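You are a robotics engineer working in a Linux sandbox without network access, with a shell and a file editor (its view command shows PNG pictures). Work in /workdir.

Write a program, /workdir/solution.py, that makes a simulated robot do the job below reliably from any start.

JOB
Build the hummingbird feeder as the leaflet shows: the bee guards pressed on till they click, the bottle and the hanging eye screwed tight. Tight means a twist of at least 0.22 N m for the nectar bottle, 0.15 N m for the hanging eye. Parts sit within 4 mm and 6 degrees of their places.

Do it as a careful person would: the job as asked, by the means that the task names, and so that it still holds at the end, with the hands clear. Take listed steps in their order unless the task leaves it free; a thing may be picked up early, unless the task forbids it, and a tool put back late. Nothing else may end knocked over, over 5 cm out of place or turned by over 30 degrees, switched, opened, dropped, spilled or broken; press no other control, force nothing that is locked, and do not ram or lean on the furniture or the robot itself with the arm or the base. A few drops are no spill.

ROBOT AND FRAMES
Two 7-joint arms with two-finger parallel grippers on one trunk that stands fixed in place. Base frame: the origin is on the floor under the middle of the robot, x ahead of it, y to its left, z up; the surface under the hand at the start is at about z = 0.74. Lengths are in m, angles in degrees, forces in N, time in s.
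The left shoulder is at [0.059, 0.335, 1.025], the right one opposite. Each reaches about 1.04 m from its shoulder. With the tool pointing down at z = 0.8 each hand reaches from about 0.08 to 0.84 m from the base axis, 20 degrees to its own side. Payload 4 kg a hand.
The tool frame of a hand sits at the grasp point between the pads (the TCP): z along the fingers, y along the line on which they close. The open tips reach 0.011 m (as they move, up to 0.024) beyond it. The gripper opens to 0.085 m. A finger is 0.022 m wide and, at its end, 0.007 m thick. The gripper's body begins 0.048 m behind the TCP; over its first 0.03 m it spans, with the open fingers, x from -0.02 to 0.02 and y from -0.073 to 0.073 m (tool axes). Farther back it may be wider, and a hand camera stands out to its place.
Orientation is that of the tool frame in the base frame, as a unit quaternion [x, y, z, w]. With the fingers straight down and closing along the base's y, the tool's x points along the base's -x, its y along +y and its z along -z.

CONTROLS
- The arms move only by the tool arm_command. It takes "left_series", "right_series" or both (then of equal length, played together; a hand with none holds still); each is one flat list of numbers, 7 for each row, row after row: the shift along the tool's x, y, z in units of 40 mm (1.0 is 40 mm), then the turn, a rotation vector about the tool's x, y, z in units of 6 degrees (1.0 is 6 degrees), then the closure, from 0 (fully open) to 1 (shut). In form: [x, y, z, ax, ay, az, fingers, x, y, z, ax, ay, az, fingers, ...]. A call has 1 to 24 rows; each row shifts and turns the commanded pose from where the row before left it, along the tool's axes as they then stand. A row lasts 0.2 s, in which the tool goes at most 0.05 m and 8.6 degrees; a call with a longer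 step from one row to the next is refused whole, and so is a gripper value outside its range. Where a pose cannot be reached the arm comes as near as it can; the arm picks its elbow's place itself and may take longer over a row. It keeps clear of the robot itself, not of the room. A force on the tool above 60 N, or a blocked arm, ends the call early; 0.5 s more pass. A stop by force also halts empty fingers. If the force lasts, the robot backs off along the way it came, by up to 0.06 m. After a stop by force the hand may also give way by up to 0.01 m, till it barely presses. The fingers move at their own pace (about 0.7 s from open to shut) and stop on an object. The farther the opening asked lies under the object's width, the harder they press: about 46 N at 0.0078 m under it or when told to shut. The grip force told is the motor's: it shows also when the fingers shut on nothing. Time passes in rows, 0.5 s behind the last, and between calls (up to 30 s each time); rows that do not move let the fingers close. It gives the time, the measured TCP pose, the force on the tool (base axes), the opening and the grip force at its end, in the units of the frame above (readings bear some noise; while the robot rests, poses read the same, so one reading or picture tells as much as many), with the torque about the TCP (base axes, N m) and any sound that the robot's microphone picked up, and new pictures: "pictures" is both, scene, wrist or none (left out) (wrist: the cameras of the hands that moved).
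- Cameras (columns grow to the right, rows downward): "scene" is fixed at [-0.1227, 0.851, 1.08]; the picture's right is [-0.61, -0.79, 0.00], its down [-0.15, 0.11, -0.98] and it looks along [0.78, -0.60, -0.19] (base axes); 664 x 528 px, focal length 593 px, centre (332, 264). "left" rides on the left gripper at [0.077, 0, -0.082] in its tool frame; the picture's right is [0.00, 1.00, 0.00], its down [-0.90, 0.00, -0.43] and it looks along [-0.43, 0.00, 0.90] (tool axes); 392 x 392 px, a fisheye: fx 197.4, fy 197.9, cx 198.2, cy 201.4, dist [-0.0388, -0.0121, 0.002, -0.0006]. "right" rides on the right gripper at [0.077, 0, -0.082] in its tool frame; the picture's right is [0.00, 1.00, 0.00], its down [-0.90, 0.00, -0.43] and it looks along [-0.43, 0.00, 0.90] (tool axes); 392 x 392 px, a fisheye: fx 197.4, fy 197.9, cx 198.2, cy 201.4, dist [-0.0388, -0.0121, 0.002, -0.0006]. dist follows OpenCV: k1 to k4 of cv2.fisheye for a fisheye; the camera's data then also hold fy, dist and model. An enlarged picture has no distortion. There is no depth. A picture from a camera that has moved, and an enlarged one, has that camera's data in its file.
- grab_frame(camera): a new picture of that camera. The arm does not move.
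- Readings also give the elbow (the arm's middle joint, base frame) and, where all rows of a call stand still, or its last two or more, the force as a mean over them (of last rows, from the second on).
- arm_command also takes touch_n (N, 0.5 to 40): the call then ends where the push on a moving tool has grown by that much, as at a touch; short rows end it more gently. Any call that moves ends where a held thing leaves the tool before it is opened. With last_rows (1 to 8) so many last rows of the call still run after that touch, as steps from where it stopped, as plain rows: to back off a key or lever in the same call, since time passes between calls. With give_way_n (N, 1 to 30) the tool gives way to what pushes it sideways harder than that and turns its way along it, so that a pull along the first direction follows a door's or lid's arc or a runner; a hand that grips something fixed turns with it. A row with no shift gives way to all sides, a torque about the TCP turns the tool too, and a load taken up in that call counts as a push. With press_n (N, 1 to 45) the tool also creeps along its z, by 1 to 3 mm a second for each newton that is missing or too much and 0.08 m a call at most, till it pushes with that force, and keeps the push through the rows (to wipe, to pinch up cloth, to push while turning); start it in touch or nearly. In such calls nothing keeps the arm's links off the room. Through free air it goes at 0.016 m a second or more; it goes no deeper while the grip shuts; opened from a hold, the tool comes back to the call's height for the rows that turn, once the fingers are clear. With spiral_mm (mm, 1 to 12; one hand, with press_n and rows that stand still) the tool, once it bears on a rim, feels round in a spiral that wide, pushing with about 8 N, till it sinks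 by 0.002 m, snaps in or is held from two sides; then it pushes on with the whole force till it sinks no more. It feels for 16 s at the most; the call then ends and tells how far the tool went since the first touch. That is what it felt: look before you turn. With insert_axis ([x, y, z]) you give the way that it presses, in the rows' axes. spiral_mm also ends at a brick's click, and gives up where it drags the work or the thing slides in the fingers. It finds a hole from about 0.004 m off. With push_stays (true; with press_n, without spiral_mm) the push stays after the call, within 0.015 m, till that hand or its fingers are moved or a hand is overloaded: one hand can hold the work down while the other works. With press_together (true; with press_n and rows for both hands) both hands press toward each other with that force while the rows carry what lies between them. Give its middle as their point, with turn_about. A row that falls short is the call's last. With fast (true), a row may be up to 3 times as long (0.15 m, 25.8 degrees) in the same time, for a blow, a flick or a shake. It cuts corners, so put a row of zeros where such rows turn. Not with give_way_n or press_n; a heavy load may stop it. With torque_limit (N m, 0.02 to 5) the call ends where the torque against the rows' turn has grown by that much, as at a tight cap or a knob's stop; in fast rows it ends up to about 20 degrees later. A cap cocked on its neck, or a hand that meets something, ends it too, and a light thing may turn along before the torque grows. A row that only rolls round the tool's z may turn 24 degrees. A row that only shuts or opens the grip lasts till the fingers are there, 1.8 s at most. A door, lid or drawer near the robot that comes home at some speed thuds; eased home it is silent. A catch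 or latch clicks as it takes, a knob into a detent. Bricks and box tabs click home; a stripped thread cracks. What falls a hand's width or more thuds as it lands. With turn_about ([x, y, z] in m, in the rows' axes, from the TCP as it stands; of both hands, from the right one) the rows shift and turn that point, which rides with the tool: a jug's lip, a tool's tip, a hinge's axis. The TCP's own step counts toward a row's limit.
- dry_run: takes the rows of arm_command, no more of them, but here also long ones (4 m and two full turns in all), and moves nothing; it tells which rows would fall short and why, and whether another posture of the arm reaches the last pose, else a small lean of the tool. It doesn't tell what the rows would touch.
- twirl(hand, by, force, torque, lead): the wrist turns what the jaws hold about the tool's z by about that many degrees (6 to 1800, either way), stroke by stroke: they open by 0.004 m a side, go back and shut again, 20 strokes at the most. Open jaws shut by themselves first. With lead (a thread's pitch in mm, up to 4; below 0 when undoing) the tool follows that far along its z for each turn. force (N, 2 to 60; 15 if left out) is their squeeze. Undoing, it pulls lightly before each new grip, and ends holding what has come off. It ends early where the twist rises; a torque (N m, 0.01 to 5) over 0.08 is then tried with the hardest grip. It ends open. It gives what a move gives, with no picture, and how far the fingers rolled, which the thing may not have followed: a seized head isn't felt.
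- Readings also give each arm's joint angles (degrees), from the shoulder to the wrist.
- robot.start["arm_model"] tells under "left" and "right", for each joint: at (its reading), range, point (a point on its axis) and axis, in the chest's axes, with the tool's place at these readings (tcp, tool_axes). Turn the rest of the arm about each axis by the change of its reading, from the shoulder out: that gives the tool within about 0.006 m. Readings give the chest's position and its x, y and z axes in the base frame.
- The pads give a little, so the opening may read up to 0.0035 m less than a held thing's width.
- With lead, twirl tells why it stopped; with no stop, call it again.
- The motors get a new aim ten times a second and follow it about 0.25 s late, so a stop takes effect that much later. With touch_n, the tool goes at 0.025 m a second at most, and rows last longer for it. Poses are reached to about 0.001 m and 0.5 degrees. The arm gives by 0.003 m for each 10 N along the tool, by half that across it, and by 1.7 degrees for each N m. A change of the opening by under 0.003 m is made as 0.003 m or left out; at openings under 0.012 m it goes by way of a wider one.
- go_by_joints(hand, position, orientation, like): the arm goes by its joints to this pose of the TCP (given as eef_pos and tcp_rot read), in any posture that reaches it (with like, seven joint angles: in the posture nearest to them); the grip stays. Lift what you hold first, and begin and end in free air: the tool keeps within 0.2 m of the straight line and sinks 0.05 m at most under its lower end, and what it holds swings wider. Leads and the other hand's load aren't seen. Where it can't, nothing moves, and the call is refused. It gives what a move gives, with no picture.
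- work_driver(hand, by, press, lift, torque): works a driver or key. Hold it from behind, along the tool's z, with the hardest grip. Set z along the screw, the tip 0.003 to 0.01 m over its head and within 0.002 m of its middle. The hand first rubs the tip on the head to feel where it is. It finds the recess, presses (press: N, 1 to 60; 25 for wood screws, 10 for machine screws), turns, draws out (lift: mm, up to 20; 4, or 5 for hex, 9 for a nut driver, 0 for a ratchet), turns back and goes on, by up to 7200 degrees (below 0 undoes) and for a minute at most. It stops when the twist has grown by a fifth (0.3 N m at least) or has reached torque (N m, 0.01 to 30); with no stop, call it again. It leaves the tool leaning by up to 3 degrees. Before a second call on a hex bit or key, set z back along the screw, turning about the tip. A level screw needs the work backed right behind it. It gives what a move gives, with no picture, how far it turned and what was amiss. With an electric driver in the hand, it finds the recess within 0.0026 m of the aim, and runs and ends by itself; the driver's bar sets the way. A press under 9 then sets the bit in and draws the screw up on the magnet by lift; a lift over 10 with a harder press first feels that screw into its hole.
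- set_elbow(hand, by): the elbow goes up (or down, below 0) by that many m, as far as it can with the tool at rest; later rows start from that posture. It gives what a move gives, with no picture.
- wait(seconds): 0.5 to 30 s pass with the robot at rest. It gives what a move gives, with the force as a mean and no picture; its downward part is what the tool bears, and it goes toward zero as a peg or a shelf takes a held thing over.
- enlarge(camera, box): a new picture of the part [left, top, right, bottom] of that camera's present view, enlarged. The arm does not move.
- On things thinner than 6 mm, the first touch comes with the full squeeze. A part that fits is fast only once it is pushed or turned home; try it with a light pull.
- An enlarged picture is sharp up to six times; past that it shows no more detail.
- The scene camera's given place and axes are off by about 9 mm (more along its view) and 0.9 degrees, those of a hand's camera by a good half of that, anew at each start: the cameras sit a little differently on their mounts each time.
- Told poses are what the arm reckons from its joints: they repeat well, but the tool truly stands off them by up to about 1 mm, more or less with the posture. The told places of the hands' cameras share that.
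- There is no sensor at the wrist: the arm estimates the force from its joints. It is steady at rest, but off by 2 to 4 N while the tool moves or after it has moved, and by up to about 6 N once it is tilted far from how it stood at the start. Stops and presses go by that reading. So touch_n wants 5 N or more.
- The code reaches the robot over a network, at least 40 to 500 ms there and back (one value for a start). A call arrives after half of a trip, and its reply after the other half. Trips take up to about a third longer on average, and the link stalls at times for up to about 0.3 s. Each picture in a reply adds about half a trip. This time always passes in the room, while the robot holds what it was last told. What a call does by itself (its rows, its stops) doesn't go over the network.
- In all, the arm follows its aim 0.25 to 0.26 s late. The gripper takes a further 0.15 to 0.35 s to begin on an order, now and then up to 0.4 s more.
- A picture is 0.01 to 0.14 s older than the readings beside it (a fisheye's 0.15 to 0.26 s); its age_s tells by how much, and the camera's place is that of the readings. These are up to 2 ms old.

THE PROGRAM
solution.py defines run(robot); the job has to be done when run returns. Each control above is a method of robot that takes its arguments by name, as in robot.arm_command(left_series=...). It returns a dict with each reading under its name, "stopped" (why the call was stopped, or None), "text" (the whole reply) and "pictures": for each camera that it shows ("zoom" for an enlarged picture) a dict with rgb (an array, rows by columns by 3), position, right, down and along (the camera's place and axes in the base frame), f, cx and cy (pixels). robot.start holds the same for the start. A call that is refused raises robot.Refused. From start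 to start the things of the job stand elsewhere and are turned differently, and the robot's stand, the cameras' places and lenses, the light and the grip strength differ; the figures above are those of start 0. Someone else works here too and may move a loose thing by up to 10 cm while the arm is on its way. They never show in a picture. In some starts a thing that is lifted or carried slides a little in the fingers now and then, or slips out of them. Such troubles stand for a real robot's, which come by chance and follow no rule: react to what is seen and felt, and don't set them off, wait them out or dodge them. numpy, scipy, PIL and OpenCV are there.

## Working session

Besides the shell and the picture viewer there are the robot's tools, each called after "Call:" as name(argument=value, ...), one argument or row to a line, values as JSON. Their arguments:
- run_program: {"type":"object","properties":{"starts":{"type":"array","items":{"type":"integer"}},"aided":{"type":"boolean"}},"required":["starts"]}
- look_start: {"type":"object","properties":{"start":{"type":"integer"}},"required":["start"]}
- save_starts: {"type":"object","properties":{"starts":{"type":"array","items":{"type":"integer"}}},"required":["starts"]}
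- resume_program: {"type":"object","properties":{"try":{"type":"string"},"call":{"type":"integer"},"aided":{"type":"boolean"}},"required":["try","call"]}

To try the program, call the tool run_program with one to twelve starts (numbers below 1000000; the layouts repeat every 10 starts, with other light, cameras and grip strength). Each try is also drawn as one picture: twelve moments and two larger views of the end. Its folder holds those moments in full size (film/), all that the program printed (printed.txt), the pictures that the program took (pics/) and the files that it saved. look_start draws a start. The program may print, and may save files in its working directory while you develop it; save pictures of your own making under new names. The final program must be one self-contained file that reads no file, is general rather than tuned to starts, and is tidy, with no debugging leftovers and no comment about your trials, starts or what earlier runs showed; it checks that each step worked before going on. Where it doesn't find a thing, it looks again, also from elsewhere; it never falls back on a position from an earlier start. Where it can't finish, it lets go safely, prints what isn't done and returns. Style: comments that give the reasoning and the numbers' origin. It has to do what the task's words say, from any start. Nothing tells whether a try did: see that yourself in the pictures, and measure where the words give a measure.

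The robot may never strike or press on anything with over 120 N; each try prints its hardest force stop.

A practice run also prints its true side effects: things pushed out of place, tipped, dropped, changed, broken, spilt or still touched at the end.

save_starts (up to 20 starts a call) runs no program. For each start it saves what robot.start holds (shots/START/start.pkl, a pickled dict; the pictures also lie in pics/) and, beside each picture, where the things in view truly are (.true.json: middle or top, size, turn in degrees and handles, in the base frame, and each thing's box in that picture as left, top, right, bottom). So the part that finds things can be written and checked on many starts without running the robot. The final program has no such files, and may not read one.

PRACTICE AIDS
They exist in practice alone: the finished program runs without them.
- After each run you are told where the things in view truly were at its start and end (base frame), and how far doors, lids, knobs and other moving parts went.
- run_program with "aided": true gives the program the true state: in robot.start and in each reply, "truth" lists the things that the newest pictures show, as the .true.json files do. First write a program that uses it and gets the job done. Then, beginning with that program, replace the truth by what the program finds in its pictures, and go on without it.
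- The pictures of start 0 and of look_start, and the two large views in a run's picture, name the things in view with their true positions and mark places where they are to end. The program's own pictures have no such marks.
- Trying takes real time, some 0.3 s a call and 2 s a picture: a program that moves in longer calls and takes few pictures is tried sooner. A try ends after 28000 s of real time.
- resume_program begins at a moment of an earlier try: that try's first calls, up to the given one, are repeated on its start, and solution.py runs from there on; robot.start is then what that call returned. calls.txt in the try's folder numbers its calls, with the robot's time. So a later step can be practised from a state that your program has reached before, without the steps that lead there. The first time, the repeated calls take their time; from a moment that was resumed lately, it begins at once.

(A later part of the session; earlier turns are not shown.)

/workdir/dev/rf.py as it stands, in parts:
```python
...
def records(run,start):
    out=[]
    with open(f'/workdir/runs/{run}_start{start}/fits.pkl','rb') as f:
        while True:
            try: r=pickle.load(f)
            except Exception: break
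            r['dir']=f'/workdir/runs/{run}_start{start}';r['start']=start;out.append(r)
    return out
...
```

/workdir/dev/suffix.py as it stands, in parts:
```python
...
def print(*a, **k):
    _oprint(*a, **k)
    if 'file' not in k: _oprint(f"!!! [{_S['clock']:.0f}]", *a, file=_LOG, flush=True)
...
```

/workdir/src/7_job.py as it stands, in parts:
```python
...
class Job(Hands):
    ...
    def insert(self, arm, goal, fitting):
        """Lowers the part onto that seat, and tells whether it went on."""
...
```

```bash
cd /workdir; sed -n 1,330p src/7_job.py
```

```text
# ---------------------------------------------------------------- handling

class Hands:
    """Finding, taking and putting down. The left hand mounts; the right one fetches from afar and holds."""
    # Four enlargements that together cover the table in front of a hand, in fisheye pixels.
    TILES = [(79, 116, 208, 253), (93, 43, 207, 134), (188, 116, 318, 253), (190, 43, 304, 134)]

    def __init__(self, robot):
        self.link, self.room = Link(robot), Room()
        self.left, self.right = Arm(self.link, 'left'), Arm(self.link, 'right')
        self.plan = Planner(self.room, self.left, self.right)

    @property
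    def base(self):
        return self.room.one(BASE_KIND)

    def go(self, arm, end):
        if arm.goal.near(end, 0.015, 12):
            if not arm.goal.near(end, 0.0025, 2):
                arm.glide(end)
            return
        way = self.plan.route(arm, end)
        if not arm.reaches(way):
            # A stop in free air, with the elbow up and the wrist unwound, opens most ways.
            hub = Pose(np.array([0.46, 0.33 * arm.side, 1.05]), aim(0, 10))
            ways = [self.plan.route(arm, hub)] + [[arm.goal + UP * rise] for rise in (0.25, 0.15, 0.08)]
            way = next(filter(arm.reaches, ways), None)
            if way:
                arm.glide(*way)
                arm.jump(hub)
            way = self.plan.route(arm, end)
            if not arm.reaches(way):
                raise Trouble(f'the {arm.name} hand finds no way')
        arm.glide(*way)

    def park(self, arm):
        self.go(arm, Pose(np.array([0.4, 0.56 * arm.side, 1.0]), aim(20 * arm.side)))

    def travel(self, arm, end):
        """Goes there once the other hand, unless it holds something, is out of the way."""
        other = self.right if arm is self.left else self.left
        if other.grasp is None:
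            self.park(other)
        self.go(arm, end)

    def scan(self, arm):
        return [arm.picture(box) for box in self.TILES] + [arm.picture()]

    def take_in(self, views):
        for view in views:
            self.room.chart(view)
        for view in sorted(views, key=lambda view: view.lens is not None):   # the sharp ones first
            self.room.notice(view)

    def survey(self):
        """Maps the table and corrects the places of both hand cameras."""
        self.room.forget()
        self.left.jump(lookout(0.5, 0.42))
        self.right.jump(lookout(0.5, -0.2))
        views = {arm: self.scan(arm) for arm in (self.left, self.right)}
        self.take_in(views[self.left] + views[self.right])
        self.calibrate(self.right)
        self.travel(self.left, lookout(0.5, 0.14))
        views[self.left] += self.scan(self.left)
        self.take_in(views[self.left][-5:])
        self.calibrate(self.left)
        self.room.forget()
        for arm, seen in views.items():
            for view in seen:
                view.mount(arm.mount)
        self.take_in(views[self.left] + views[self.right])
        self.find(BASE_KIND)
        self.base.seat = Pose(np.zeros(3))

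    def calibrate(self, arm):
        """Sees one flat part from near and far and from opposite sides; only the true mount makes them agree."""
        marks = [part for part in self.room.loose(FLOWER_KIND) + self.room.loose(GASKET_KIND) if part.pose.lean < 20]
        marks.sort(key=lambda part: abs(apart(part.middle, arm.shoulder) - 0.5) + 0.08 * (part.kind is GASKET_KIND))
        for mark in marks:
            shape, heading = mark.kind.shape, arm.heading(mark.middle)
            poses = [self.plan.raised(arm, arm.viewpoint(mark.middle + aside * level(heading), heading + side, 0, far))
                     for side, far, aside in ((-90, 0.27, 0.05), (-90, 0.15, 0), (90, 0.15, 0), (90, 0.27, -0.07))]
            if arm.strain(*poses) == np.inf:
                continue
            views = [arm.look(mark.middle, 0.06)]
            for pose in poses:
                self.go(arm, pose)
                views.append(arm.look(mark.middle, 0.04))
            # An error along the camera's axis makes the mark look higher or lower than it is.
            turns, spread = range(0, 72, 12) if shape.period else (0,), [0.02, 0.02, 0.015, 0, 0, 15]
            fits = [fit(view, shape, mark.pose, 0.022, turns, spread) for view in views]
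            fits, mount = [found for found in fits if found.support > 0.45], arm.mount
            if len(fits) < 4:
                self.room.notice(arm.picture())
                continue
            pose = Pose(fits[-1].pose.p * FLAT + UP * mark.floor, fits[-1].pose.R)
            for _ in range(3):
                mount, pose, miss = calibrate([found.edges for found in fits], pose, mount)
                fits = [fit(found.edges.view, shape, pose, 0.003) for found in fits]
                fits = [found for found in fits if found.support > 0.4]
                if len(fits) < 4:
                    break
            if len(fits) >= 4 and miss < 1.5:
                arm.mount = mount
                return
        raise Trouble(f'the {arm.name} camera could not be checked')

    def find(self, kind):
        """The loose parts of that kind. If none is known, both hands look over the table from ever new places."""
        for x, y in product((0.52, 0.63), (0.14, 0.45, -0.15, -0.4)):
            if self.room.loose(kind):
                break
            arm = self.left if y > 0 else self.right
            self.travel(arm, lookout(x, y + 0.08 * self.plan.whim()))
            self.take_in(self.scan(arm))
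        parts = self.room.loose(kind)
        if not parts:
            raise Trouble(f'no {kind.name} is to be seen')
        return [part for part in parts if part.floor > TABLE + 0.005] or parts   # first what lies on the feeder

    def overlook(self, point):
        """Looks at that place and round it from higher up."""
        arm = self.left if apart(point, self.left.shoulder) < apart(point, self.right.shoulder) + 0.2 else self.right
        self.travel(arm, self.plan.vantage(arm, point, 0.3))
        if apart(point, self.base.pose.p) < 0.2:
            self.track(arm)
        self.room.notice(arm.look(point, 0.14))
        self.room.notice(arm.picture())

    def locate(self, arm, reach=0.012):
        """Finds the feeder in a new picture, by its ring once that is on, and tells whether it did."""
        guide = (self.room.mounted(RING_KIND) or [self.base])[0]
        view = arm.look(guide.middle, guide.kind.shape.radius + reach)
        if arm.load:
            view.hide(arm.load.kind.shape, arm.pose @ arm.hold)
        for part in self.room.mounted(BOTTLE_KIND, MOAT_KIND):
            view.hidden |= view.paint(part.kind.shape.pieces, part.pose, 2)
        found = fit(view, guide.kind.shape, guide.pose, reach, range(-36, 36, 6))
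        if found.support < 0.45 or found.seen < 40:
            return False
        self.room.move_base(found.pose @ guide.seat.inverse())
        return True

    def track(self, arm):
        """Finds the feeder from where the hand is, or else from higher up and as far off as it may have been moved."""
        if not self.locate(arm):
            self.go(arm, self.plan.vantage(arm, self.base.middle, 0.3))
            self.locate(arm, 0.11)
            if not self.locate(arm, 0.02):
                raise Trouble('the feeder is not where it was')

    def confirm(self, arm, part):
        """Measures the part from close by, and notes whatever else has changed round it."""
        kind = part.kind
        if part.floor > TABLE + 0.005:
            self.track(arm)
        self.room.notice(arm.picture())
        if part in self.room.parts:
            view = arm.look(part.middle, kind.shape.radius + 0.015)
            if part.seat is not None:
                found = fit(view, kind.face(part.pose), part.pose, 0.004, range(-90, 90, 15))
            else:
                # A long part that lies half under the hand could be taken the wrong way round afresh.
                known = fit(view, kind.shape, part.pose, 0.01) if kind.leans[0] and part.pose.lean > 20 else Fit(None)
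                found = identify(view, kind, view.project(part.middle), part.floor, 0.012, known)
            if found.support > 0.3:
                part.pose, part.sharpness = found.pose, view.scale(part.middle)
                return
            if part.seat is None:
                self.room.parts.remove(part)
        raise Trouble(f'the {kind.name} is not where it was seen')

    def take(self, parts, decide):
        """Takes one of the parts as decide() plans it, before and after a close look. Gives the grasp, or None."""
        grasp = decide(parts)
        for _ in range(4):
            if grasp is None:
                return None
            arm, part, planned = grasp.arm, grasp.part, grasp.tool
            arm.asked = grasp.grip.wide * MM
            self.travel(arm, planned + UP * HOVER)
            self.confirm(arm, part)
            grasp = decide([part])
            if grasp and grasp.arm is arm and grasp.tool.near(planned, 0.012, 12):
                self.close(grasp, grasp.tool + UP * HOVER)
                arm.load, arm.hold = part, arm.pose.inverse() @ part.pose
                arm.hold.p[1] = grasp.hold.p[1]   # the fingers centre it
                return grasp
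        raise Trouble(f'the {part.kind.name} looks different each time')

    def close(self, grasp, start):
        """Feels its way from the start to the grasp and shuts the fingers."""
        arm, name = grasp.arm, grasp.part.kind.name
        arm.asked = grasp.grip.wide * MM
        self.travel(arm, start)
        if abs(arm.opening - arm.asked) > 0.004:
            arm.grip(arm.asked)
        arm.grasp = grasp
        if not arm.feel(grasp.tool, 0.003):
            raise Trouble(f'the fingers met something on their way to the {name}')
        arm.grip(grasp.grip.tight * MM)
        if not arm.holds(grasp.grip):
            raise Trouble(f'the fingers missed the {name}')

    def let_go(self, arm):
        """Opens the fingers and draws them back."""
        grip, part = arm.grasp.grip, arm.grasp.part
        on_feeder = part.seat is not None and grip is part.kind.upright
        arm.relax()
        arm.load = None
        arm.grip((part.kind.fitting.release if on_feeder else grip.wide) * MM)
        arm.grasp = None
        arm.glide(withdrawn(arm.goal, part.kind))

    def set_down(self, grasp):
        arm, part = grasp.arm, grasp.part
        tool = grasp.goal @ arm.hold.inverse()
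        self.travel(arm, tool + UP * 0.015)
        arm.feel(tool + -UP * 0.004, 0.007, 0.004)
        lean = min(part.kind.leans, key=lambda lean: abs(lean - grasp.goal.lean))
        yaw = azimuth(grasp.goal.axis) if lean else grasp.goal.yaw
        part.pose, part.sharpness = part.kind.shape.resting(grasp.goal(part.kind.shape.middle), TABLE, lean, yaw), 0
        self.let_go(arm)

    def free(self, arm):
        """Gets the hand empty and clear, whatever it was doing. A loose part goes back on the table."""
        part = arm.load
        if part and part.seat is None:
            if not arm.holds(arm.grasp.grip):
                self.room.parts.remove(part)   # it fell, and has to be found anew
                arm.load = None
            else:
                part.pose = arm.pose @ arm.hold
                grasp = Grasp(arm, part, arm.grasp.grip, arm.pose, 0)
                if self.plan.onto_table(grasp, self.plan.crowding(part)) < np.inf:
                    return self.set_down(grasp)
                arm.feel(arm.goal + -UP * (part.floor - TABLE + 0.005), np.inf)
                part.pose = arm.pose @ arm.hold
        if arm.grasp:
            self.let_go(arm)

    def recover(self):
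        """Frees both hands and looks at the place where the step went wrong."""
        busy = min((self.left, self.right), key=lambda arm: (arm.grasp is None, arm.pose.p[2]))
        place = busy.pose.p * FLAT + UP * TABLE
        for arm in (self.right, self.left):
            for _ in range(4):
                with suppress(Trouble):
                    self.free(arm)
                    break
        if self.left.grasp is None and self.right.grasp is None and self.room.mounted(BASE_KIND):
            with suppress(Trouble):
                self.overlook(place)


def lookout(x, y):
    return Pose(np.array([x, y, 1.04]), aim(0, 25))


# --------------------------------------------------------------------- job

@dataclass(frozen=True)
class Thread:
    pitch: float
    angle: float     # from the first touch to the seat
    steps: tuple     # degrees between two torque readings, while it is far from tight and when it is nearly so
    anchor: Kind     # the part by which the other hand holds the feeder


# Held by a guard the feeder gives some 70 degrees for each N m; held by the bottle it is far stiffer.
THREADS = {BOTTLE_KIND: Thread(0.003, 720, (5, 2), GUARD_KIND), EYE_KIND: Thread(0.001, 1440, (1.5, 0.5), BOTTLE_KIND)}
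# 0.22 and 0.15 N m are asked. Friction in the joints puts an arm's reading off by up to 0.2 N m.
TWIST = 0.42


class Job(Hands):
    PATIENCE = 9   # failures in a row before it gives up
    # For a part that stands on the rim, in mm; the narrowest holes take their post from 0.7 mm off.
    NUDGES = [(0, 0), (-1, 0), (1, 0), (0, 1), (0, -1), (0, 0)]

    def build(self):
        """Works through the leaflet, and gives the kinds of part that are not done."""
        steps = {BASE_KIND: self.begin, RING_KIND: self.fit_ring, GASKET_KIND: self.fit_gasket,
                 FLOWER_KIND: self.fit_flower, GUARD_KIND: self.fit_guard, BOTTLE_KIND: self.fit_bottle,
                 MOAT_KIND: self.fit_moat, EYE_KIND: self.fit_eye}
        most = 0
        while True:
            undone = [kind for kind in steps if self.room.wants(kind)]
            if not undone or self.plan.doubt >= self.PATIENCE or self.left.grasp or self.right.grasp:
                return undone
            try:
                steps[undone[0]]()
            except Trouble as trouble:
                print(f'{undone[0].name}: {trouble}')
                self.plan.doubt += 1
                self.recover()
            # Once all parts of a kind are on, any other of that kind was a mistaken sighting.
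            self.room.parts = [part for part in self.room.parts if part.seat is not None or self.room.wants(part.kind)]
            done = sum(part.done for part in self.room.parts)
            if done > most:
                most, self.plan.doubt = done, 0

    def begin(self):
        self.survey()
        self.base.done = True

    def relocate(self, parts):
        """Moves one of these parts to a free place on the table."""
        grasp = self.take(parts, self.plan.relocation)
        if grasp is None:
            raise Trouble('a part that is in the way cannot be moved')
        self.set_down(grasp)

    def fetch(self, kind):
        """Gets a part of that kind into the left hand, upright and fit for a seat, and gives the grasp."""
        for _ in range(6):
            parts = self.find(kind)
            grasp = self.take(parts, self.plan.next_move)
            if grasp is None:   # they are hemmed in, or the space between the hands is taken
                places = [part.middle for part in parts] + [np.array([0.6, 0])]
                self.relocate([other for other in self.room.loose() if other not in parts and
                               min(apart(other.middle, place) for place in places) < other.kind.shape.radius + 0.1])
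            elif grasp.seat is None:
                self.set_down(grasp)
            else:
                return grasp
        raise Trouble('it cannot be brought to the feeder')

    def make_room(self):
        """Clears the table where the feeder stands and where it is to stand, as far out as its ring."""
```

```bash
cd /workdir; sed -n 331,650p src/7_job.py
```

```text
        for _ in range(8):
            parts = [part for part in self.room.loose() if part.kind is not RING_KIND and self.plan.in_berth(part)]
            if not parts:
                return
            self.relocate(parts)

    def draw_near(self, limit):
        """Slides the feeder to within that distance of the left shoulder, where the upright hand reaches over it."""
        arm = self.left
        if apart(self.base.pose.p, arm.shoulder) < limit:
            return
        self.make_room()
        self.travel(arm, self.plan.vantage(arm, self.base.middle, 0.22))
        self.track(arm)
        self.hold_feeder(arm, BOTTLE_KIND if self.room.mounted(BOTTLE_KIND) else BASE_KIND)
        shift = self.plan.berth(limit - 0.008) - self.base.pose.p
        arm.glide(arm.goal + shift, step=0.008)
        self.room.move_base(self.base.pose + shift)
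        self.let_go(arm)
        self.track(arm)

    def hold_feeder(self, arm, kind):
        grasp = self.plan.anchor(arm, kind)
        if grasp is None:
            raise Trouble(f'the {arm.name} hand cannot get hold of the feeder')
        self.close(grasp, withdrawn(grasp.tool, kind))

    def line_up(self, grasp):
        """Holds the part just short of its seat, measures both from that one place and gives the seat's pose."""
        arm, kind = grasp.arm, grasp.part.kind
        fitting = kind.fitting
        for _ in range(3):
            goal = self.base.pose @ grasp.seat
            tool = goal @ arm.hold.inverse() + UP * (fitting.clear - fitting.seat) * MM
            start = tool + -level(tool.yaw) * fitting.short * MM
            self.travel(arm, start)
            self.track(arm)
            if (self.base.pose @ grasp.seat).near(goal, 0.008, 8):
                break
            self.plan.onto_feeder(grasp, self.plan.crowding(grasp.part))
        else:
            raise Trouble('the feeder does not stay in its place')
        if not arm.goal.near(start, 0.01, 10):
            self.go(arm, start)
        held, guess = arm.pose @ arm.hold, Pose(self.base.pose(grasp.seat.p * FLAT), self.base.pose.R)
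        shape = kind.face(held)
        view = arm.look(held(shape.middle), shape.radius + 0.008)
        # The wide ring may droop in the fingers; the other parts keep the height and lean at which they were taken.
        spread = [0.005, 0.005, 0.003, 3, 3, 3] if kind is RING_KIND else None
        found = fit(view, shape, held, 0.003 if kind is EYE_KIND else 0.006, spread=spread)
        if found.support < 0.35 or not arm.holds(grasp.grip):
            raise Trouble('it has slid in the fingers')
        arm.hold = arm.pose.inverse() @ found.pose
        view = arm.look(guess(fitting.spigot.middle), 0.06 if kind is RING_KIND else 0.025)
        view.hide(kind.shape, found.pose)
        spigot = fit(view, fitting.spigot, guess, 0.005 if fitting.spigot in (NECK, STUD) else 0.0035)
        pose = spigot.pose if spigot.support > 0.35 else guess
        return pose @ Pose(grasp.seat.p * UP, grasp.seat.R)

    def insert(self, arm, goal, fitting):
        """Lowers the part onto that seat, and tells whether it went on."""
        def at(height):
            return goal.p * FLAT + UP * (TABLE + height * MM)

        arm.glide(*(Pose(at(height), goal.R) @ arm.hold.inverse() for height in (fitting.clear, fitting.top + 5)),
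                  step=0.02)
        # A joint that reverses sticks for a moment and throws the hand off by up to 1 mm, so it is set right on the way.
        for height in (fitting.top + 3, fitting.top + 1.5):
            arm.glide(arm.goal + (at(height) - arm.pose(arm.hold.p)))
        end = arm.goal + -UP * (arm.pose(arm.hold.p) - at(fitting.entered - 10))[2]
        return arm.feel(end, 0.01, fitting.pace * MM)

    def put_on(self, kind):
        """Fetches a part and sets it on its seat. The left hand still holds it."""
        grasp = self.fetch(kind)
        arm, part = grasp.arm, grasp.part
        for nudge in self.NUDGES:
            goal = self.line_up(grasp) + aim(arm.goal.yaw) @ [*nudge, 0] * MM
            self.link.sounds = ''
            if self.insert(arm, goal, kind.fitting):
                part.seat, part.pose = grasp.seat, self.base.pose @ grasp.seat
                return part
            arm.glide(arm.goal + UP * 0.01)
        raise Trouble('it does not go on')

    def check(self, part):
        """Looks whether the part sits in its place. If not, it counts as loose again, unless it is screwed on."""
        arm, shape = self.left, part.kind.face(part.pose)
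        self.track(arm)
        view = arm.look(part.pose(shape.middle), shape.radius + 0.012)
        found = fit(view, shape, part.pose, 0.005, shape.turns)
        seen = found.support > 0.3
        part.done = seen and found.pose.near(part.pose, 0.004, 180 if part.wound else 4)
        if not part.done:
            if not part.wound:
                part.pose, part.seat, part.sharpness = found.pose if seen else part.pose, None, 0
            raise Trouble('it does not sit right')

    def press(self, arm, limit):
        """Pushes down, giving way sideways, until something clicks or the push reaches the limit in N."""
        for depth in [0.01] + [0.004] * 12:
            force = arm.read('wrist_force')
            if 'snap' in self.link.sounds or force[2] > limit:
                break
            arm.push(force * FLAT * 0.3 * MM * (force[2] > 10) - UP * depth)
        arm.relax()
        return 'snap' in self.link.sounds

    def touch_down(self, point, opening):
        """Brings the left fingertips, that far apart, down on what lies at the point; tells the height they stop at."""
        arm = self.left
        tools = [pads_at(point + UP * 0.003, arm.heading(point), tilt, 0.003, opening) for tilt in (0, 10, 20, 30)]
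        tool = next((tool for tool in tools if arm.strain(tool, tool + UP * 0.04) < 0.8), tools[-1])
        arm.asked = opening
        self.travel(arm, tool + UP * 0.025)
        arm.grip(opening)
        arm.feel(tool + -UP * 0.004, 0.007)
        return arm.pose.p[2] - tool.p[2]

    def fit_ring(self):
        ring = self.room.one(RING_KIND)
        if ring is None or ring.seat is None:
            self.make_room()
            ring = self.put_on(RING_KIND)
            self.let_go(self.left)
        # From now on the ring shows where the feeder is, so its place on the base is measured with care.
        self.travel(self.left, self.plan.vantage(self.left, self.base.middle, 0.22))
        self.track(self.left)
        view = self.left.look(self.base.middle, RING_RADIUS + 0.005)
        rim, posts = fit(view, RING, ring.pose, 0.004), fit(view, POSTS, self.base.pose, 0.004, range(-36, 36, 3))
        if min(rim.support, posts.support) < 0.35:
            raise Trouble('the ring and the posts are not seen clearly')
        self.base.pose, ring.pose, ring.seat = posts.pose, rim.pose, posts.pose.inverse() @ rim.pose
        if abs(nearest(ring.seat.yaw, 0, 72)) > 3.5:
            ring.seat = None
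            raise Trouble('its spokes are not in line with the posts')
        ring.done = True

    def fit_gasket(self):
        if not self.room.mounted(GASKET_KIND):
            self.draw_near(0.65)
            self.put_on(GASKET_KIND)
            self.let_go(self.left)
        # It was let go at the top of the neck and may have caught on the thread; fingers astride the neck push it home.
        gasket = self.room.one(GASKET_KIND)
        self.track(self.left)
        if self.touch_down(gasket.pose(UP * 0.006), 0.033) > 0.003:
            self.press(self.left, 15)
        self.left.glide(self.left.goal + UP * 0.05)
        self.check(gasket)

    def fit_flower(self):
        flower = next((part for part in self.room.mounted(FLOWER_KIND) if not part.done), None)
        if flower is None:
            flower = self.put_on(FLOWER_KIND)
            self.let_go(self.left)
        self.check(flower)

    def fit_guard(self):
        arm = self.left
        guard = next((part for part in self.room.mounted(GUARD_KIND) if not part.done), None)
        if guard is None:
            guard = self.put_on(GUARD_KIND)
            guard.done = self.press(arm, 44)   # more would slide it through the fingers
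            self.let_go(arm)
        if not guard.done:
            self.travel(arm, self.plan.vantage(arm, guard.middle, 0.18))
            self.check(guard)
            guard.done, self.link.sounds = False, ''
            self.touch_down(guard.pose(UP * 0.016), 0)
            guard.done = self.press(arm, 50)   # the arm stops itself at 60 N
            arm.glide(arm.goal + UP * 0.03)
        if not guard.done:
            raise Trouble('it does not click')

    def fit_bottle(self):
        self.finish(self.screw_on(BOTTLE_KIND))

    def fit_moat(self):
        if self.room.mounted(EYE_KIND):
            return self.centre_moat()
        if not self.room.mounted(MOAT_KIND):
            self.put_on(MOAT_KIND)
            self.let_go(self.left)
        self.check(self.room.one(MOAT_KIND))

    def fit_eye(self):
        eye = self.screw_on(EYE_KIND)
        # 4 mm are allowed, and the measure is good to about 1 mm.
        if apart(*self.axes()) > min(2.5 + 0.5 * self.plan.doubt, 4) * MM:
            self.wind(eye, -min(120, self.left.wrist + 160), 6)
            self.room.one(MOAT_KIND).done = False
            raise Trouble('the moat has wandered off its axis')
        self.finish(eye)

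    def axes(self):
        """Where the axes of the eye and of the moat under it are, measured in one picture."""
        arm, eye, moat = self.left, self.room.one(EYE_KIND), self.room.one(MOAT_KIND)
        view = arm.look(moat.pose(UP * 0.02), 0.045)
        pose = arm.pose @ arm.hold if arm.load else fit(view, EYE, eye.pose, 0.005, EYE.turns).pose
        view.hide(EYE, pose)
        found = fit(view, MOAT, Pose(pose.p * FLAT + moat.pose.p * UP), 0.007)
        if found.support < 0.3:
            raise Trouble('the moat is not seen clearly')
        return pose.p, found.pose.p

    def centre_moat(self):
        """Pushes the moat back under the slackened eye, by shutting the fingers round it on the eye's axis."""
        arm, moat, grip = self.left, self.room.one(MOAT_KIND), MOAT_KIND.upright
        self.travel(arm, self.plan.vantage(arm, moat.middle, 0.16))
        self.track(arm)
        axis, middle = self.axes()
        side = nearest(azimuth(middle - axis) + 90, arm.heading(axis), 180)
        tool = pads_at(axis * FLAT + moat.pose(UP * grip.at * MM) * UP, side, 0, grip.depth * MM, grip.width * MM)
        self.close(Grasp(arm, moat, grip, tool, 0), tool + UP * HOVER)
        self.let_go(arm)
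        arm.glide(tool + UP * HOVER)   # past the top of the eye
        moat.done = True   # it is measured again once the eye is tight

    def screw_on(self, kind):
        """Screws a part on and makes it tight. Both hands still hold on."""
        if self.room.mounted(kind):
            self.draw_near(0.645)   # the hand has to get higher over it than when it brought it
            if not self.take(self.room.mounted(kind), self.plan.in_place):
                raise Trouble('it cannot be taken hold of again')
        else:
            self.draw_near(0.666)
            self.put_on(kind)
        part = self.left.load
        self.run_down(part)
        self.hold_feeder(self.right, THREADS[kind].anchor)
        self.tighten(part)
        return part

    def finish(self, part):
        self.let_go(self.left)
        self.let_go(self.right)
        self.check(part)

    def wind(self, part, by, rate=23):
        """Turns the part on by that angle, following its thread."""
        self.left.roll(by, THREADS[part.kind].pitch * by / 360, rate)
        part.wound += by

    def regrip(self, part):
        """Takes a new hold half a turn back, as high as the part now stands, and bears on it with a few N."""
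        arm, thread, fitting = self.left, THREADS[part.kind], part.kind.fitting
        foot = TABLE + fitting.seat * MM + thread.pitch * max(0, thread.angle - part.wound) / 360
        held = arm.pose @ arm.hold
        arm.grip(fitting.release * MM)
        arm.roll(-180, arm.goal(arm.grasp.hold.p)[2] - foot)
        arm.grip(0)
        if not arm.holds(arm.grasp.grip):
            raise Trouble('the fingers missed it')
        arm.hold = arm.pose.inverse() @ Pose(held.p * FLAT + UP * foot, held.R)
        arm.push(-UP * 0.003)

    def run_down(self, part):
        """Screws the part on with one hand until it seats, which shows by the light feeder turning along."""
        arm, thread = self.left, THREADS[part.kind]
        arm.push(-UP * 0.003)
        while part.wound < thread.angle - 61:
            if arm.wrist > 70:
                self.regrip(part)
            self.wind(part, min(thread.angle - 60 - part.wound, 100 - arm.wrist))
        # The rest goes slowly: a jerk would turn the loose ring and flowers on the base.
        self.locate(arm)
        for _ in range(18):
            if arm.wrist > 80:
                self.regrip(part)
            before = self.base.pose.yaw
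            self.wind(part, 30, 6)
            if self.locate(arm) and nearest(self.base.pose.yaw - before, 0, 72) < -8:
                if arm.wrist > 50:
                    self.regrip(part)
                    self.locate(arm)
                return
        raise Trouble('its thread does not take')

    def tighten(self, part):
        """Turns on in small steps, against the right hand, until both arms feel the twist."""
        arm, holder, (coarse, fine) = self.left, self.right, THREADS[part.kind].steps
        lever = apart(holder.grasp.part.pose.p, self.base.pose.p)

        def borne():
            return -holder.read('torque')[2] - np.cross(holder.pose.p - arm.pose.p, holder.read('wrist_force'))[2]

        zero, rest, limit = borne(), arm.read('wrist_force'), part.wound + 150
        turning, holding = [0] * 4, [0] * 4   # single readings scatter by 0.1 N m, so four are averaged
        while np.mean(turning[-4:]) < TWIST * (1 if np.mean(holding[-4:]) > 0.7 * TWIST else 1.5):
            if part.wound > limit:
                raise Trouble('it does not get tight')
            if arm.wrist > 140:
                self.regrip(part)
            self.wind(part, fine if np.mean(turning[-2:]) > 0.6 * TWIST else coarse)
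            turning.append(arm.read('torque')[2])
            # Held by one guard, the feeder also pushes the turning hand aside, with the twist over that lever.
            holding.append(max(borne() - zero, lever * apart(arm.read('wrist_force'), rest)))
        # The arms are wound up like springs, and would throw the feeder about if they let go now.
        for _ in range(4):
            self.wind(part, -coarse)
            if arm.read('torque')[2] < 0.15:
                break


def run(robot):
    job = Job(robot)
    undone = job.build()
    for arm in (job.right, job.left):
        with suppress(Trouble):
            job.park(arm)
    print('Not done: ' + ', '.join(kind.name for kind in undone) if undone else 'The feeder is built.')
```

```bash
cd /workdir; export OMP_NUM_THREADS=1 OPENBLAS_NUM_THREADS=1; cat dev/suffix.py | head -150; cat dev/lg.sh; cat dev/rf.py | head -80
```

```text
# ======================= development logging (not part of the final program)
import sys as _sys, pickle as _pickle, traceback as _tb, time as _time
_LOG = open('log.txt', 'w')
_REC = open('fits.pkl', 'wb')
_S = dict(n=0, truth=[], clock=0, cpu=_time.process_time())
def _say(*a): print(*a, file=_LOG, flush=True)
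def _chain(skip=2):
    names = [f.name for f in _tb.extract_stack()[:-skip]]
    names = names[names.index('build') + 1:] if 'build' in names else names[-3:]
    return '>'.join(n for n in names if n not in ('play', 'call', '_call', '<listcomp>', '_fit', 'picture', '_wrapped'))
def _f(x, k=1, d=1): return ','.join(f'{v * k:.{d}f}' for v in np.ravel(x))
_ocall = Link.call
def _call(self, control, **a):
    cpu = _time.process_time() - _S['cpu']
    try:
        r = _ocall(self, control, **a)
    except Trouble as e:
        _say('REFUSED', _chain(), e); raise
    _S['n'] += 1
    if r.get('truth'): _S['truth'] = r['truth']
    slow = f' cpu={cpu:.1f}' if cpu > 1 else ''
    if 'clock' in r:
        h = a.get('hand') or ('left' if 'left_series' in a else 'right'); o = 'left' if h == 'right' else 'right'
        _S['clock'] = r['clock']
        extra = [l[:110] for l in r['text'].split('\n') if not l.startswith(('clock', 'left_', 'right_', 'chest')) and 'joints allow' not in l and 'stops so far' not in l and 'as much as was asked' not in l]
        R = Rotation.from_quat(r[h + '_tcp_rot']).as_matrix()
        other = f" | oF={_f(r[o + '_wrist_force'])} oT={_f(r[o + '_torque'], 1, 2)} ow={r[o + '_opening'] * 1e3:.1f}" if r[o + '_finger_force'] > 4 else ''
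        _say(f"#{_S['n']} [{r['clock']:.0f}] {_chain()} {h[0]} n={len(a.get(h + '_series', [])) // 7} p={_f(r[h + '_eef_pos'], 1e3)} yaw={azimuth(R[:, 0]):.0f} tilt={np.degrees(np.arctan2(R[2, 0], -R[2, 2])):.1f} F={_f(r[h + '_wrist_force'])} T={_f(r[h + '_torque'], 1, 2)} w={r[h + '_opening'] * 1e3:.1f} gf={r[h + '_finger_force']:.0f} q={_f(r[h + '_joint angles'], 1, 0)}{other}{slow}",
             'TOUCH' if r['stopped'] and 'as much as' in r['stopped'] else '', extra or '')
    elif control == 'dry_run':
        if 'fall short' in r['text']: _say(f"#{_S['n']} {_chain()} DRY {r['text'][:260]!r}")
    elif slow: _say(f"#{_S['n']} {_chain()} {control}{slow}")
    for p in r.get('pictures', {}).values():
        p['n'] = _S['n']; p['truth'] = r.get('truth')
    _S['cpu'] = _time.process_time()
    return r
Link.call = _call
_NAMES = {id(v): k for k, v in list(globals().items()) if isinstance(v, Shape)}
_TRUE = {'BASE': 'feeder base', 'POSTS': 'feeder base', 'NECK': 'feeder base', 'STUD': 'nectar bottle', 'RING': 'perch ring', 'GASKET': 'gasket', 'FLOWER': 'feeder flower', 'GUARD': 'bee guard', 'CAP': 'nectar bottle', 'BOTTLE': 'nectar bottle', 'MOAT': 'ant moat', 'EYE': 'hanging eye'}
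def _near(name, point, truth):
    T = [t for t in truth or [] if t['name'] == name]
    return min(T, key=lambda t: apart(t['centre'], point)) if T else None
_ofit = fit
def _fit(view, shape, guess, reach, *a, **k):
    f = _ofit(view, shape, guess, reach, *a, **k)
    ch = _chain()
    name = _NAMES[id(shape)]
    _pickle.dump(dict(n=view.picture.get('n'), chain=ch, shape=name, guess=(guess.p, guess.R), pose=(f.pose.p, f.pose.R), reach=reach, args=a, kw=k, support=f.support, seen=f.seen,
                      tool=(view.tool.p, view.tool.R), opening=view.opening, eye=view.eye, axes=view.axes, hidden=np.packbits(view.hidden > 0) if 'recognise' not in ch else None, truth=view.picture.get('truth') if 'recognise' not in ch else None), _REC)
    if 'recognise' not in ch:
        _REC.flush()
        c = f.pose(shape.middle); t = _near(_TRUE.get(name), c, view.picture.get('truth'))
        tr = f" TRUE d={_f(c - t['centre'], 1e3)} z={t['centre'][2]} tilt={t['tilt']} dyaw={nearest(f.pose.yaw - t['yaw'] + 18, 0, 72):.0f}" if t else ''
        _say(f"   fit@{view.picture.get('n')} {ch.split('>')[-1]} {name} s={f.support:.2f} n={f.seen} c={_f(c, 1e3)} lean={f.pose.lean:.0f} yaw={f.pose.yaw:.1f} moved={_f(f.pose.p - guess.p, 1e3)}{' fish' if view.lens is not None else ''}{tr}")
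    return f
fit = _fit
def _wrap(cls, name, after):
    old = getattr(cls, name)
    def _wrapped(self, *a, **k):
        r = old(self, *a, **k); after(self, r, *a); return r
    setattr(cls, name, _wrapped)
def _parts(room): return ' '.join(f"{p.kind.name.split()[-1][:3]}({_f(p.middle[:2], 1e3, 0)}{'' if p.pose.lean < 20 else '/%.0f' % p.pose.lean}{'' if p.floor < TABLE + 0.005 else '^'})" for p in room.loose())
_wrap(Hands, 'calibrate', lambda s, r, arm: _say('   MOUNT', arm.name, _f(arm.mount * [1e3, 1e3, 1e3, 1, 1, 1], 1, 2)))
_wrap(Hands, 'survey', lambda s, r: _say('   PARTS', len(s.room.parts), _parts(s.room)))
_wrap(Hands, 'recover', lambda s, r: _say('   PARTS', len(s.room.parts), _parts(s.room)))
_wrap(Planner, 'choose', lambda s, g, *a: g and _say(f"   plan {g.arm.name[0]} {g.part.kind.name} at {_f(g.part.middle, 1e3, 0)} style={g.style[:3]} side={g.tool.yaw:.0f} cost={g.cost:.2f} -> {'seat' if g.seat else 'table'} {_f(g.goal.p, 1e3, 0) if g.goal else ''}"))
_oprint = print
def print(*a, **k):
    _oprint(*a, **k)
    if 'file' not in k: _oprint(f"!!! [{_S['clock']:.0f}]", *a, file=_LOG, flush=True)
def _state(job):
    P = lambda x: None if x is None else (x.p, x.R)
    return dict(parts=[(p.kind.name, P(p.pose), p.sharpness, P(p.seat), p.wound, p.done) for p in job.room.parts], wood=np.packbits(job.room.wood), paper=np.packbits(job.room.paper),
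                arms={a.name: (a.mount, a.asked, P(a.goal)) for a in (job.left, job.right)})
def _step(name):
    old = getattr(Job, name)
    def step(self):
        _say(f"=== {name} after call {_S['n']} at {_S['clock']:.0f} s")
        _pickle.dump(_state(self), open(f"state_{_S['n']:04d}_{name}.pkl", 'wb'))
        return old(self)
    step.__name__ = name
    setattr(Job, name, step)
for _n in ('fit_ring', 'fit_gasket', 'fit_flower', 'fit_guard', 'fit_bottle', 'fit_moat', 'fit_eye'): _step(_n)
_orun = run
def run(robot):
    try:
        _orun(robot)
    except Exception:
        _say(_tb.format_exc()); raise
    finally:
        _REC.flush()
#!/bin/bash
# lg.sh run start from to : log lines between call numbers
awk -v a=$3 -v b=$4 '{ if (match($0,/^#[0-9]+/)) n=substr($0,2,RLENGTH-1)+0; else if (match($0,/fit@[0-9]+/)) n=substr($0,RSTART+4,RLENGTH-4)+0; if (n>=a && n<=b) print }' /workdir/runs/$1_start$2/log.txt | sed -E 's/ q=[-0-9,]+//; s/fit_[a-z]+>//; s/step>//; s/put_on>//; s/screw_on>//; s/fetch>//; s/>travel>go>glide/>GO/; s/ T=[-0-9.]+,[-0-9.]+,/ Tz=/; s/ oT=[-0-9.]+,[-0-9.]+,/ oTz=/' | cut -c1-${5:-200}
"""Replay tools for the fits of real runs."""
import sys,glob,json,pickle,os,time
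from PIL import Image
exec(''.join(open(f).read() for f in sorted(glob.glob('/workdir/src/[1234]_*.py'))))
def records(run,start):
    out=[]
    with open(f'/workdir/runs/{run}_start{start}/fits.pkl','rb') as f:
        while True:
            try: r=pickle.load(f)
            except Exception: break
            r['dir']=f'/workdir/runs/{run}_start{start}';r['start']=start;out.append(r)
    return out
@lru_cache
def index(d):
    calls=[int(l.split()[0]) for l in open(d+'/calls.txt') if l.split()[-1] in ('enlarge','grab_frame')]
    files=sorted((x for x in glob.glob(d+'/pics/*.png') if '/000_' not in x),key=lambda x:int(os.path.basename(x).split('_')[0]))
    assert len(calls)==len(files),(len(calls),len(files))
    return dict(zip(calls,files))
def picture(d,n):
    f=index(d)[n]
    j=json.load(open(f[:-4]+'.json'));j['rgb']=np.array(Image.open(f).convert('RGB'))
    for k in ('position','right','down','along'): j[k]=np.array(j[k])
    return j
def view_of(r,hidden=True):
    v=View(picture(r['dir'],r['n']),Pose(*r['tool']),r['opening'],np.zeros(6))
    v.eye,v.axes=r['eye'],r['axes']
    if hidden and r['hidden'] is not None:
        v.hidden=np.unpackbits(r['hidden'])[:v.size[0]*v.size[1]].reshape(v.size[::-1]).astype(np.uint8)
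    return v
def draw(v,items,k=1.5,text=''):
    im=cv2.resize(v.picture['rgb'],None,fx=k,fy=k,interpolation=cv2.INTER_CUBIC)
    hid=cv2.resize(v.hidden,im.shape[1::-1],interpolation=cv2.INTER_NEAREST)
    cs,_=cv2.findContours(hid,cv2.RETR_LIST,cv2.CHAIN_APPROX_NONE);cv2.drawContours(im,cs,-1,(255,0,255),1)
    for shape,pose in items:
        for c in outline(v,shape,pose,4.0):
            off,w=find_edges(v,c,2.0)
            for u,o,ww in zip(c.pixels,off,w):
                col=(0,255,255) if abs(o)<1.5 and ww>0.5 else (0,0,255) if ww<0.5 else (255,128,0)
                cv2.circle(im,tuple(int(x) for x in (u+0.5)*k*16-8),14,col,-1,cv2.LINE_AA,4)
    cv2.putText(im,text,(4,18),0,0.5,(255,255,255),1)
    return im
def sheet(ims,cols,out='/tmp/m1.png',w=None):
    w=w or max(i.shape[1] for i in ims)
    ims=[cv2.resize(i,(w,w),interpolation=cv2.INTER_AREA) for i in ims]
    while len(ims)%cols: ims.append(np.zeros_like(ims[0]))
    Image.fromarray(np.vstack([np.hstack(ims[i:i+cols]) for i in range(0,len(ims),cols)])).save(out)
TRUE={'BASE':'feeder base','POSTS':'feeder base','NECK':'feeder base','STUD':'nectar bottle','RING':'perch ring','GASKET':'gasket','FLOWER':'feeder flower','GUARD':'bee guard','CAP':'nectar bottle','BOTTLE':'nectar bottle','MOAT':'ant moat','EYE':'hanging eye'}
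def true_of(r,point=None,name=None):
    T=[t for t in r['truth'] or [] if t['name']==(name or TRUE.get(r['shape']))]
    p=Pose(*r['pose']).p if point is None else point
    return min(T,key=lambda t:apart(np.array(t['centre']),p)) if T else None
if __name__=='__main__':
    # rf.py run cols w start:n[:SHAPE] ...
    ims=[];cache={}
    for a in sys.argv[4:]:
        s,n,*sh=a.split(':')
        if s not in cache: cache[s]=records(sys.argv[1],s)
        R=[r for r in cache[s] if r['n']==int(n) and (not sh or r['shape']==sh[0])]
        if not R:
            ims.append(picture(f'/workdir/runs/{sys.argv[1]}_start{s}',int(n))['rgb']);continue
        r=max(R,key=lambda r:r['support'])
        ims.append(draw(view_of(r),[(globals()[r['shape']],Pose(*r['pose']))],text=f"{a} {r['shape']} {r['support']:.2f}"))
    sheet(ims,int(sys.argv[2]),w=int(sys.argv[3]))
```

```bash
cd /workdir; for s in 60 66; do echo == $s; awk '/^#[0-9]+/{n=$1} /^!!!/{print n,$0}' runs/013_start$s/log.txt | head -3; grep -n -i -E "PARTS|RING" runs/013_start$s/log.txt | cut -c1-260 | head -12; done; ls runs/013_start60 runs/013_start60/pics | head -40
```

```text
== 60
#119 !!! [134] perch ring: no perch ring is to be seen
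#187 !!! [183] perch ring: no perch ring is to be seen
#255 !!! [233] perch ring: no perch ring is to be seen
59:   PARTS 15 bot(583,195/90) gua(513,225) gas(536,275) moa(708,78) eye(639,-53/105) gua(523,-144) gua(499,55) flo(717,-45) flo(587,11) flo(553,-96) gua(820,-50) gua(766,-109) flo(694,-178) flo(659,-252)
60:=== fit_ring after call 49 at 61 s
62:#51 [75] step>fit_ring>make_room>relocate>take>travel>go>glide l n=24 p=577.1,212.0,837.2 yaw=-77 tilt=42.8 F=-2.5,0.9,0.2 T=-0.10,-0.26,0.14 w=80.3 gf=0 q=-43,68,-63,91,18,44,71  
63:#52 [76] step>fit_ring>make_room>relocate>take>travel>go>glide l n=2 p=582.2,207.8,834.0 yaw=-86 tilt=45.0 F=-1.7,1.2,0.4 T=-0.10,-0.11,-0.06 w=80.3 gf=0 q=-44,70,-66,90,20,44,77  
68:#55 [80] step>fit_ring>make_room>relocate>take>close>feel l n=13 p=579.0,207.2,772.8 yaw=-86 tilt=45.1 F=-1.5,1.2,1.0 T=-0.02,-0.15,0.13 w=80.3 gf=0 q=-43,76,-62,91,23,39,80  
69:#56 [82] step>fit_ring>make_room>relocate>take>close>grip l n=1 p=579.0,207.3,773.0 yaw=-86 tilt=45.1 F=-1.4,1.1,1.5 T=0.03,-0.14,0.11 w=57.9 gf=44 q=-43,76,-62,91,23,39,79  
70:#58 [86] step>fit_ring>make_room>relocate>set_down>travel>go>glide l n=16 p=594.3,480.8,837.4 yaw=-80 tilt=-44.8 F=0.1,-0.3,-0.8 T=-0.10,0.19,-0.06 w=57.9 gf=45 q=-6,57,-23,77,61,82,41  
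71:#59 [88] step>fit_ring>make_room>relocate>set_down>feel l n=5 p=595.7,480.8,823.5 yaw=-80 tilt=-44.8 F=-1.6,-2.0,1.9 T=-0.10,0.06,-0.15 w=57.9 gf=44 q=-5,59,-22,77,62,81,40 TOUCH 
72:#60 [89] step>fit_ring>make_room>relocate>set_down>let_go>relax l n=1 p=595.7,480.8,823.5 yaw=-80 tilt=-44.8 F=-1.4,-2.1,2.1 T=-0.11,0.04,-0.13 w=57.9 gf=45 q=-5,59,-22,77,62,81,40  
73:#61 [90] step>fit_ring>make_room>relocate>set_down>let_go>grip l n=1 p=595.7,480.8,823.5 yaw=-80 tilt=-44.8 F=-1.5,-2.3,2.0 T=-0.13,0.06,-0.15 w=79.7 gf=0 q=-5,59,-22,77,62,81,40  
74:#62 [91] step>fit_ring>make_room>relocate>set_down>let_go>glide l n=3 p=604.6,429.9,875.0 yaw=-80 tilt=-44.8 F=-0.6,-0.9,1.5 T=-0.12,0.22,-0.25 w=79.7 gf=0 q=-0,56,-24,71,58,88,43  
75:#64 [95] step>fit_ring>put_on>fetch>find>travel>go>glide l n=15 p=519.2,140.5,1041.0 yaw=-0 tilt=25.1 F=-1.3,1.1,-1.3 T=-0.28,0.04,-0.27 w=79.7 gf=0 q=6,14,-30,99,27,50,-48  
== 66
#119 !!! [133] perch ring: no perch ring is to be seen
#187 !!! [186] perch ring: no perch ring is to be seen
#256 !!! [236] perch ring: no perch ring is to be seen
59:   PARTS 15 gas(547,283) gua(657,-12) bot(532,-37/90) moa(544,56) gua(701,22) gua(659,-233/90) gua(565,-133) flo(534,-208) eye(757,-75/105) flo(940,-200) flo(774,-175) gua(707,-229) flo(625,-386) flo(552,-311)
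60:=== fit_ring after call 49 at 62 s
62:#51 [73] step>fit_ring>make_room>relocate>take>travel>go>glide l n=14 p=694.0,20.5,829.0 yaw=-0 tilt=27.7 F=1.5,-0.3,-1.8 T=0.21,0.07,-0.07 w=30.5 gf=0 q=30,51,-5,75,33,34,-56  
65:#54 [75] step>fit_ring>make_room>relocate>take>close>travel>go>glide l n=2 p=687.1,23.3,829.6 yaw=0 tilt=28.2 F=1.9,-0.6,-1.6 T=0.35,0.22,-0.26 w=30.5 gf=0 q=30,50,-5,78,36,32,-59  
66:#55 [78] step>fit_ring>make_room>relocate>take>close>feel l n=13 p=687.3,23.0,768.7 yaw=-0 tilt=28.1 F=2.1,-1.1,-0.9 T=0.30,0.14,0.01 w=30.5 gf=0 q=32,56,-1,79,37,26,-63  
67:#56 [80] step>fit_ring>make_room>relocate>take>close>grip l n=1 p=687.7,23.0,769.1 yaw=0 tilt=27.8 F=1.2,-0.5,-1.6 T=0.15,0.10,-0.03 w=15.6 gf=41 q=32,56,-1,78,37,27,-63  
68:#58 [83] step>fit_ring>make_room>relocate>set_down>travel>go>glide l n=12 p=619.0,335.4,785.0 yaw=0 tilt=27.8 F=0.9,-0.5,-1.4 T=0.19,0.17,-0.06 w=15.6 gf=41 q=1,41,3,113,42,-2,-43  
69:#59 [85] step>fit_ring>make_room>relocate>set_down>feel l n=5 p=619.6,334.2,769.0 yaw=0 tilt=27.8 F=0.3,-1.5,-1.4 T=0.24,-0.04,-0.02 w=15.6 gf=41 q=4,43,6,113,41,-6,-42 TOUCH 
70:#60 [86] step>fit_ring>make_room>relocate>set_down>let_go>relax l n=1 p=619.6,334.4,769.0 yaw=0 tilt=27.8 F=0.8,-1.4,-1.7 T=0.24,0.01,-0.03 w=15.6 gf=41 q=4,43,6,113,41,-6,-42  
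71:#61 [87] step>fit_ring>make_room>relocate>set_down>let_go>grip l n=1 p=619.6,334.4,769.0 yaw=0 tilt=27.8 F=0.5,-1.3,-1.7 T=0.23,-0.01,-0.04 w=30.5 gf=0 q=4,43,6,113,41,-6,-42  
72:#62 [88] step>fit_ring>make_room>relocate>set_down>let_go>glide l n=2 p=620.2,334.3,809.6 yaw=0 tilt=27.9 F=2.0,0.0,-1.1 T=0.20,0.24,-0.27 w=30.5 gf=0 q=-3,38,-3,112,43,3,-42  
73:#64 [91] step>fit_ring>put_on>fetch>find>travel>go>glide l n=10 p=519.9,139.9,1040.6 yaw=-0 tilt=25.0 F=1.1,-0.7,-2.0 T=0.10,0.21,-0.03 w=30.5 gf=0 q=10,14,-24,99,25,50,-46  
runs/013_start60:
calls.txt
film
film.png
fits.pkl
log.txt
pics
printed.txt
solution.py
state_0049_fit_ring.pkl
state_0130_fit_ring.pkl
state_0198_fit_ring.pkl
state_0266_fit_ring.pkl
state_0334_fit_ring.pkl
state_0402_fit_ring.pkl
state_0470_fit_ring.pkl
state_0538_fit_ring.pkl
state_0606_fit_ring.pkl

runs/013_start60/pics:
000_left.json
000_left.png
000_right.json
000_right.png
000_scene.json
000_scene.png
005_zoom.json
005_zoom.png
006_zoom.json
006_zoom.png
007_zoom.json
007_zoom.png
008_zoom.json
008_zoom.png
009_left.json
009_left.png
010_zoom.json
010_zoom.png
011_zoom.json
011_zoom.png
```

```bash
cd /workdir; export OMP_NUM_THREADS=1 OPENBLAS_NUM_THREADS=1; cat > /tmp/a.py <<'E'
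import sys; sys.path.insert(0,'/workdir/dev')
from rf import *
for s in (60,66,61,58):
    R=[r for r in records('013',s) if r['shape']=='RING' and 'recognise' in r['chain']]
    print(s,[(r['n'],round(r['support'],2),r['seen'],np.round(r['pose'][0][:2]*1e3).tolist()) for r in R][:12])
E
python3 /tmp/a.py; python3 dev/rf.py 013 4 380 60:3 60:4 60:5 60:7 66:3 66:4 66:5 66:7
```

```text
60 [(3, 0.58, 281, [742.0, 496.0]), (4, 0.6, 373, [745.0, 496.0]), (6, 0.09, 155, [733.0, 468.0]), (7, 0.99, 189, [745.0, 496.0]), (32, 0.08, 172, [720.0, 485.0]), (35, 0.87, 145, [743.0, 503.0]), (3, 0.86, 275, [742.0, 494.0]), (4, 0.94, 362, [742.0, 494.0]), (6, 0.1, 153, [729.0, 470.0]), (32, 0.12, 226, [763.0, 478.0]), (7, 0.99, 192, [743.0, 496.0]), (35, 0.83, 141, [742.0, 497.0])]
66 [(3, 0.51, 358, [704.0, 501.0]), (4, 0.63, 276, [700.0, 501.0]), (7, 0.75, 200, [704.0, 502.0]), (35, 0.77, 149, [700.0, 501.0]), (3, 0.91, 357, [703.0, 501.0]), (4, 0.98, 273, [702.0, 501.0]), (7, 0.99, 189, [704.0, 502.0]), (35, 0.83, 144, [704.0, 503.0]), (69, 0.84, 145, [704.0, 503.0]), (72, 0.91, 319, [702.0, 501.0]), (73, 0.99, 201, [701.0, 500.0]), (74, 0.12, 197, [709.0, 473.0])]
61 [(3, 0.42, 394, [686.0, 495.0]), (4, 0.59, 234, [678.0, 494.0]), (5, 0.08, 166, [698.0, 473.0]), (7, 0.66, 195, [684.0, 496.0]), (31, 0.13, 170, [695.0, 467.0]), (35, 0.67, 142, [685.0, 489.0]), (68, 0.42, 398, [686.0, 496.0]), (69, 0.5, 239, [678.0, 495.0]), (70, 0.07, 158, [699.0, 474.0]), (72, 0.64, 199, [684.0, 496.0]), (96, 0.14, 166, [694.0, 467.0]), (100, 0.58, 150, [684.0, 490.0])]
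58 [(3, 0.89, 191, [712.0, 415.0]), (4, 0.09, 198, [738.0, 425.0]), (5, 0.88, 201, [712.0, 415.0]), (6, 0.12, 212, [737.0, 404.0]), (7, 0.98, 198, [713.0, 416.0]), (31, 0.78, 202, [711.0, 417.0]), (32, 0.8, 241, [710.0, 416.0]), (3, 0.91, 192, [716.0, 414.0]), (4, 0.11, 196, [743.0, 423.0]), (5, 0.88, 199, [716.0, 414.0]), (6, 0.12, 211, [741.0, 403.0]), (31, 0.89, 197, [717.0, 415.0])]
```

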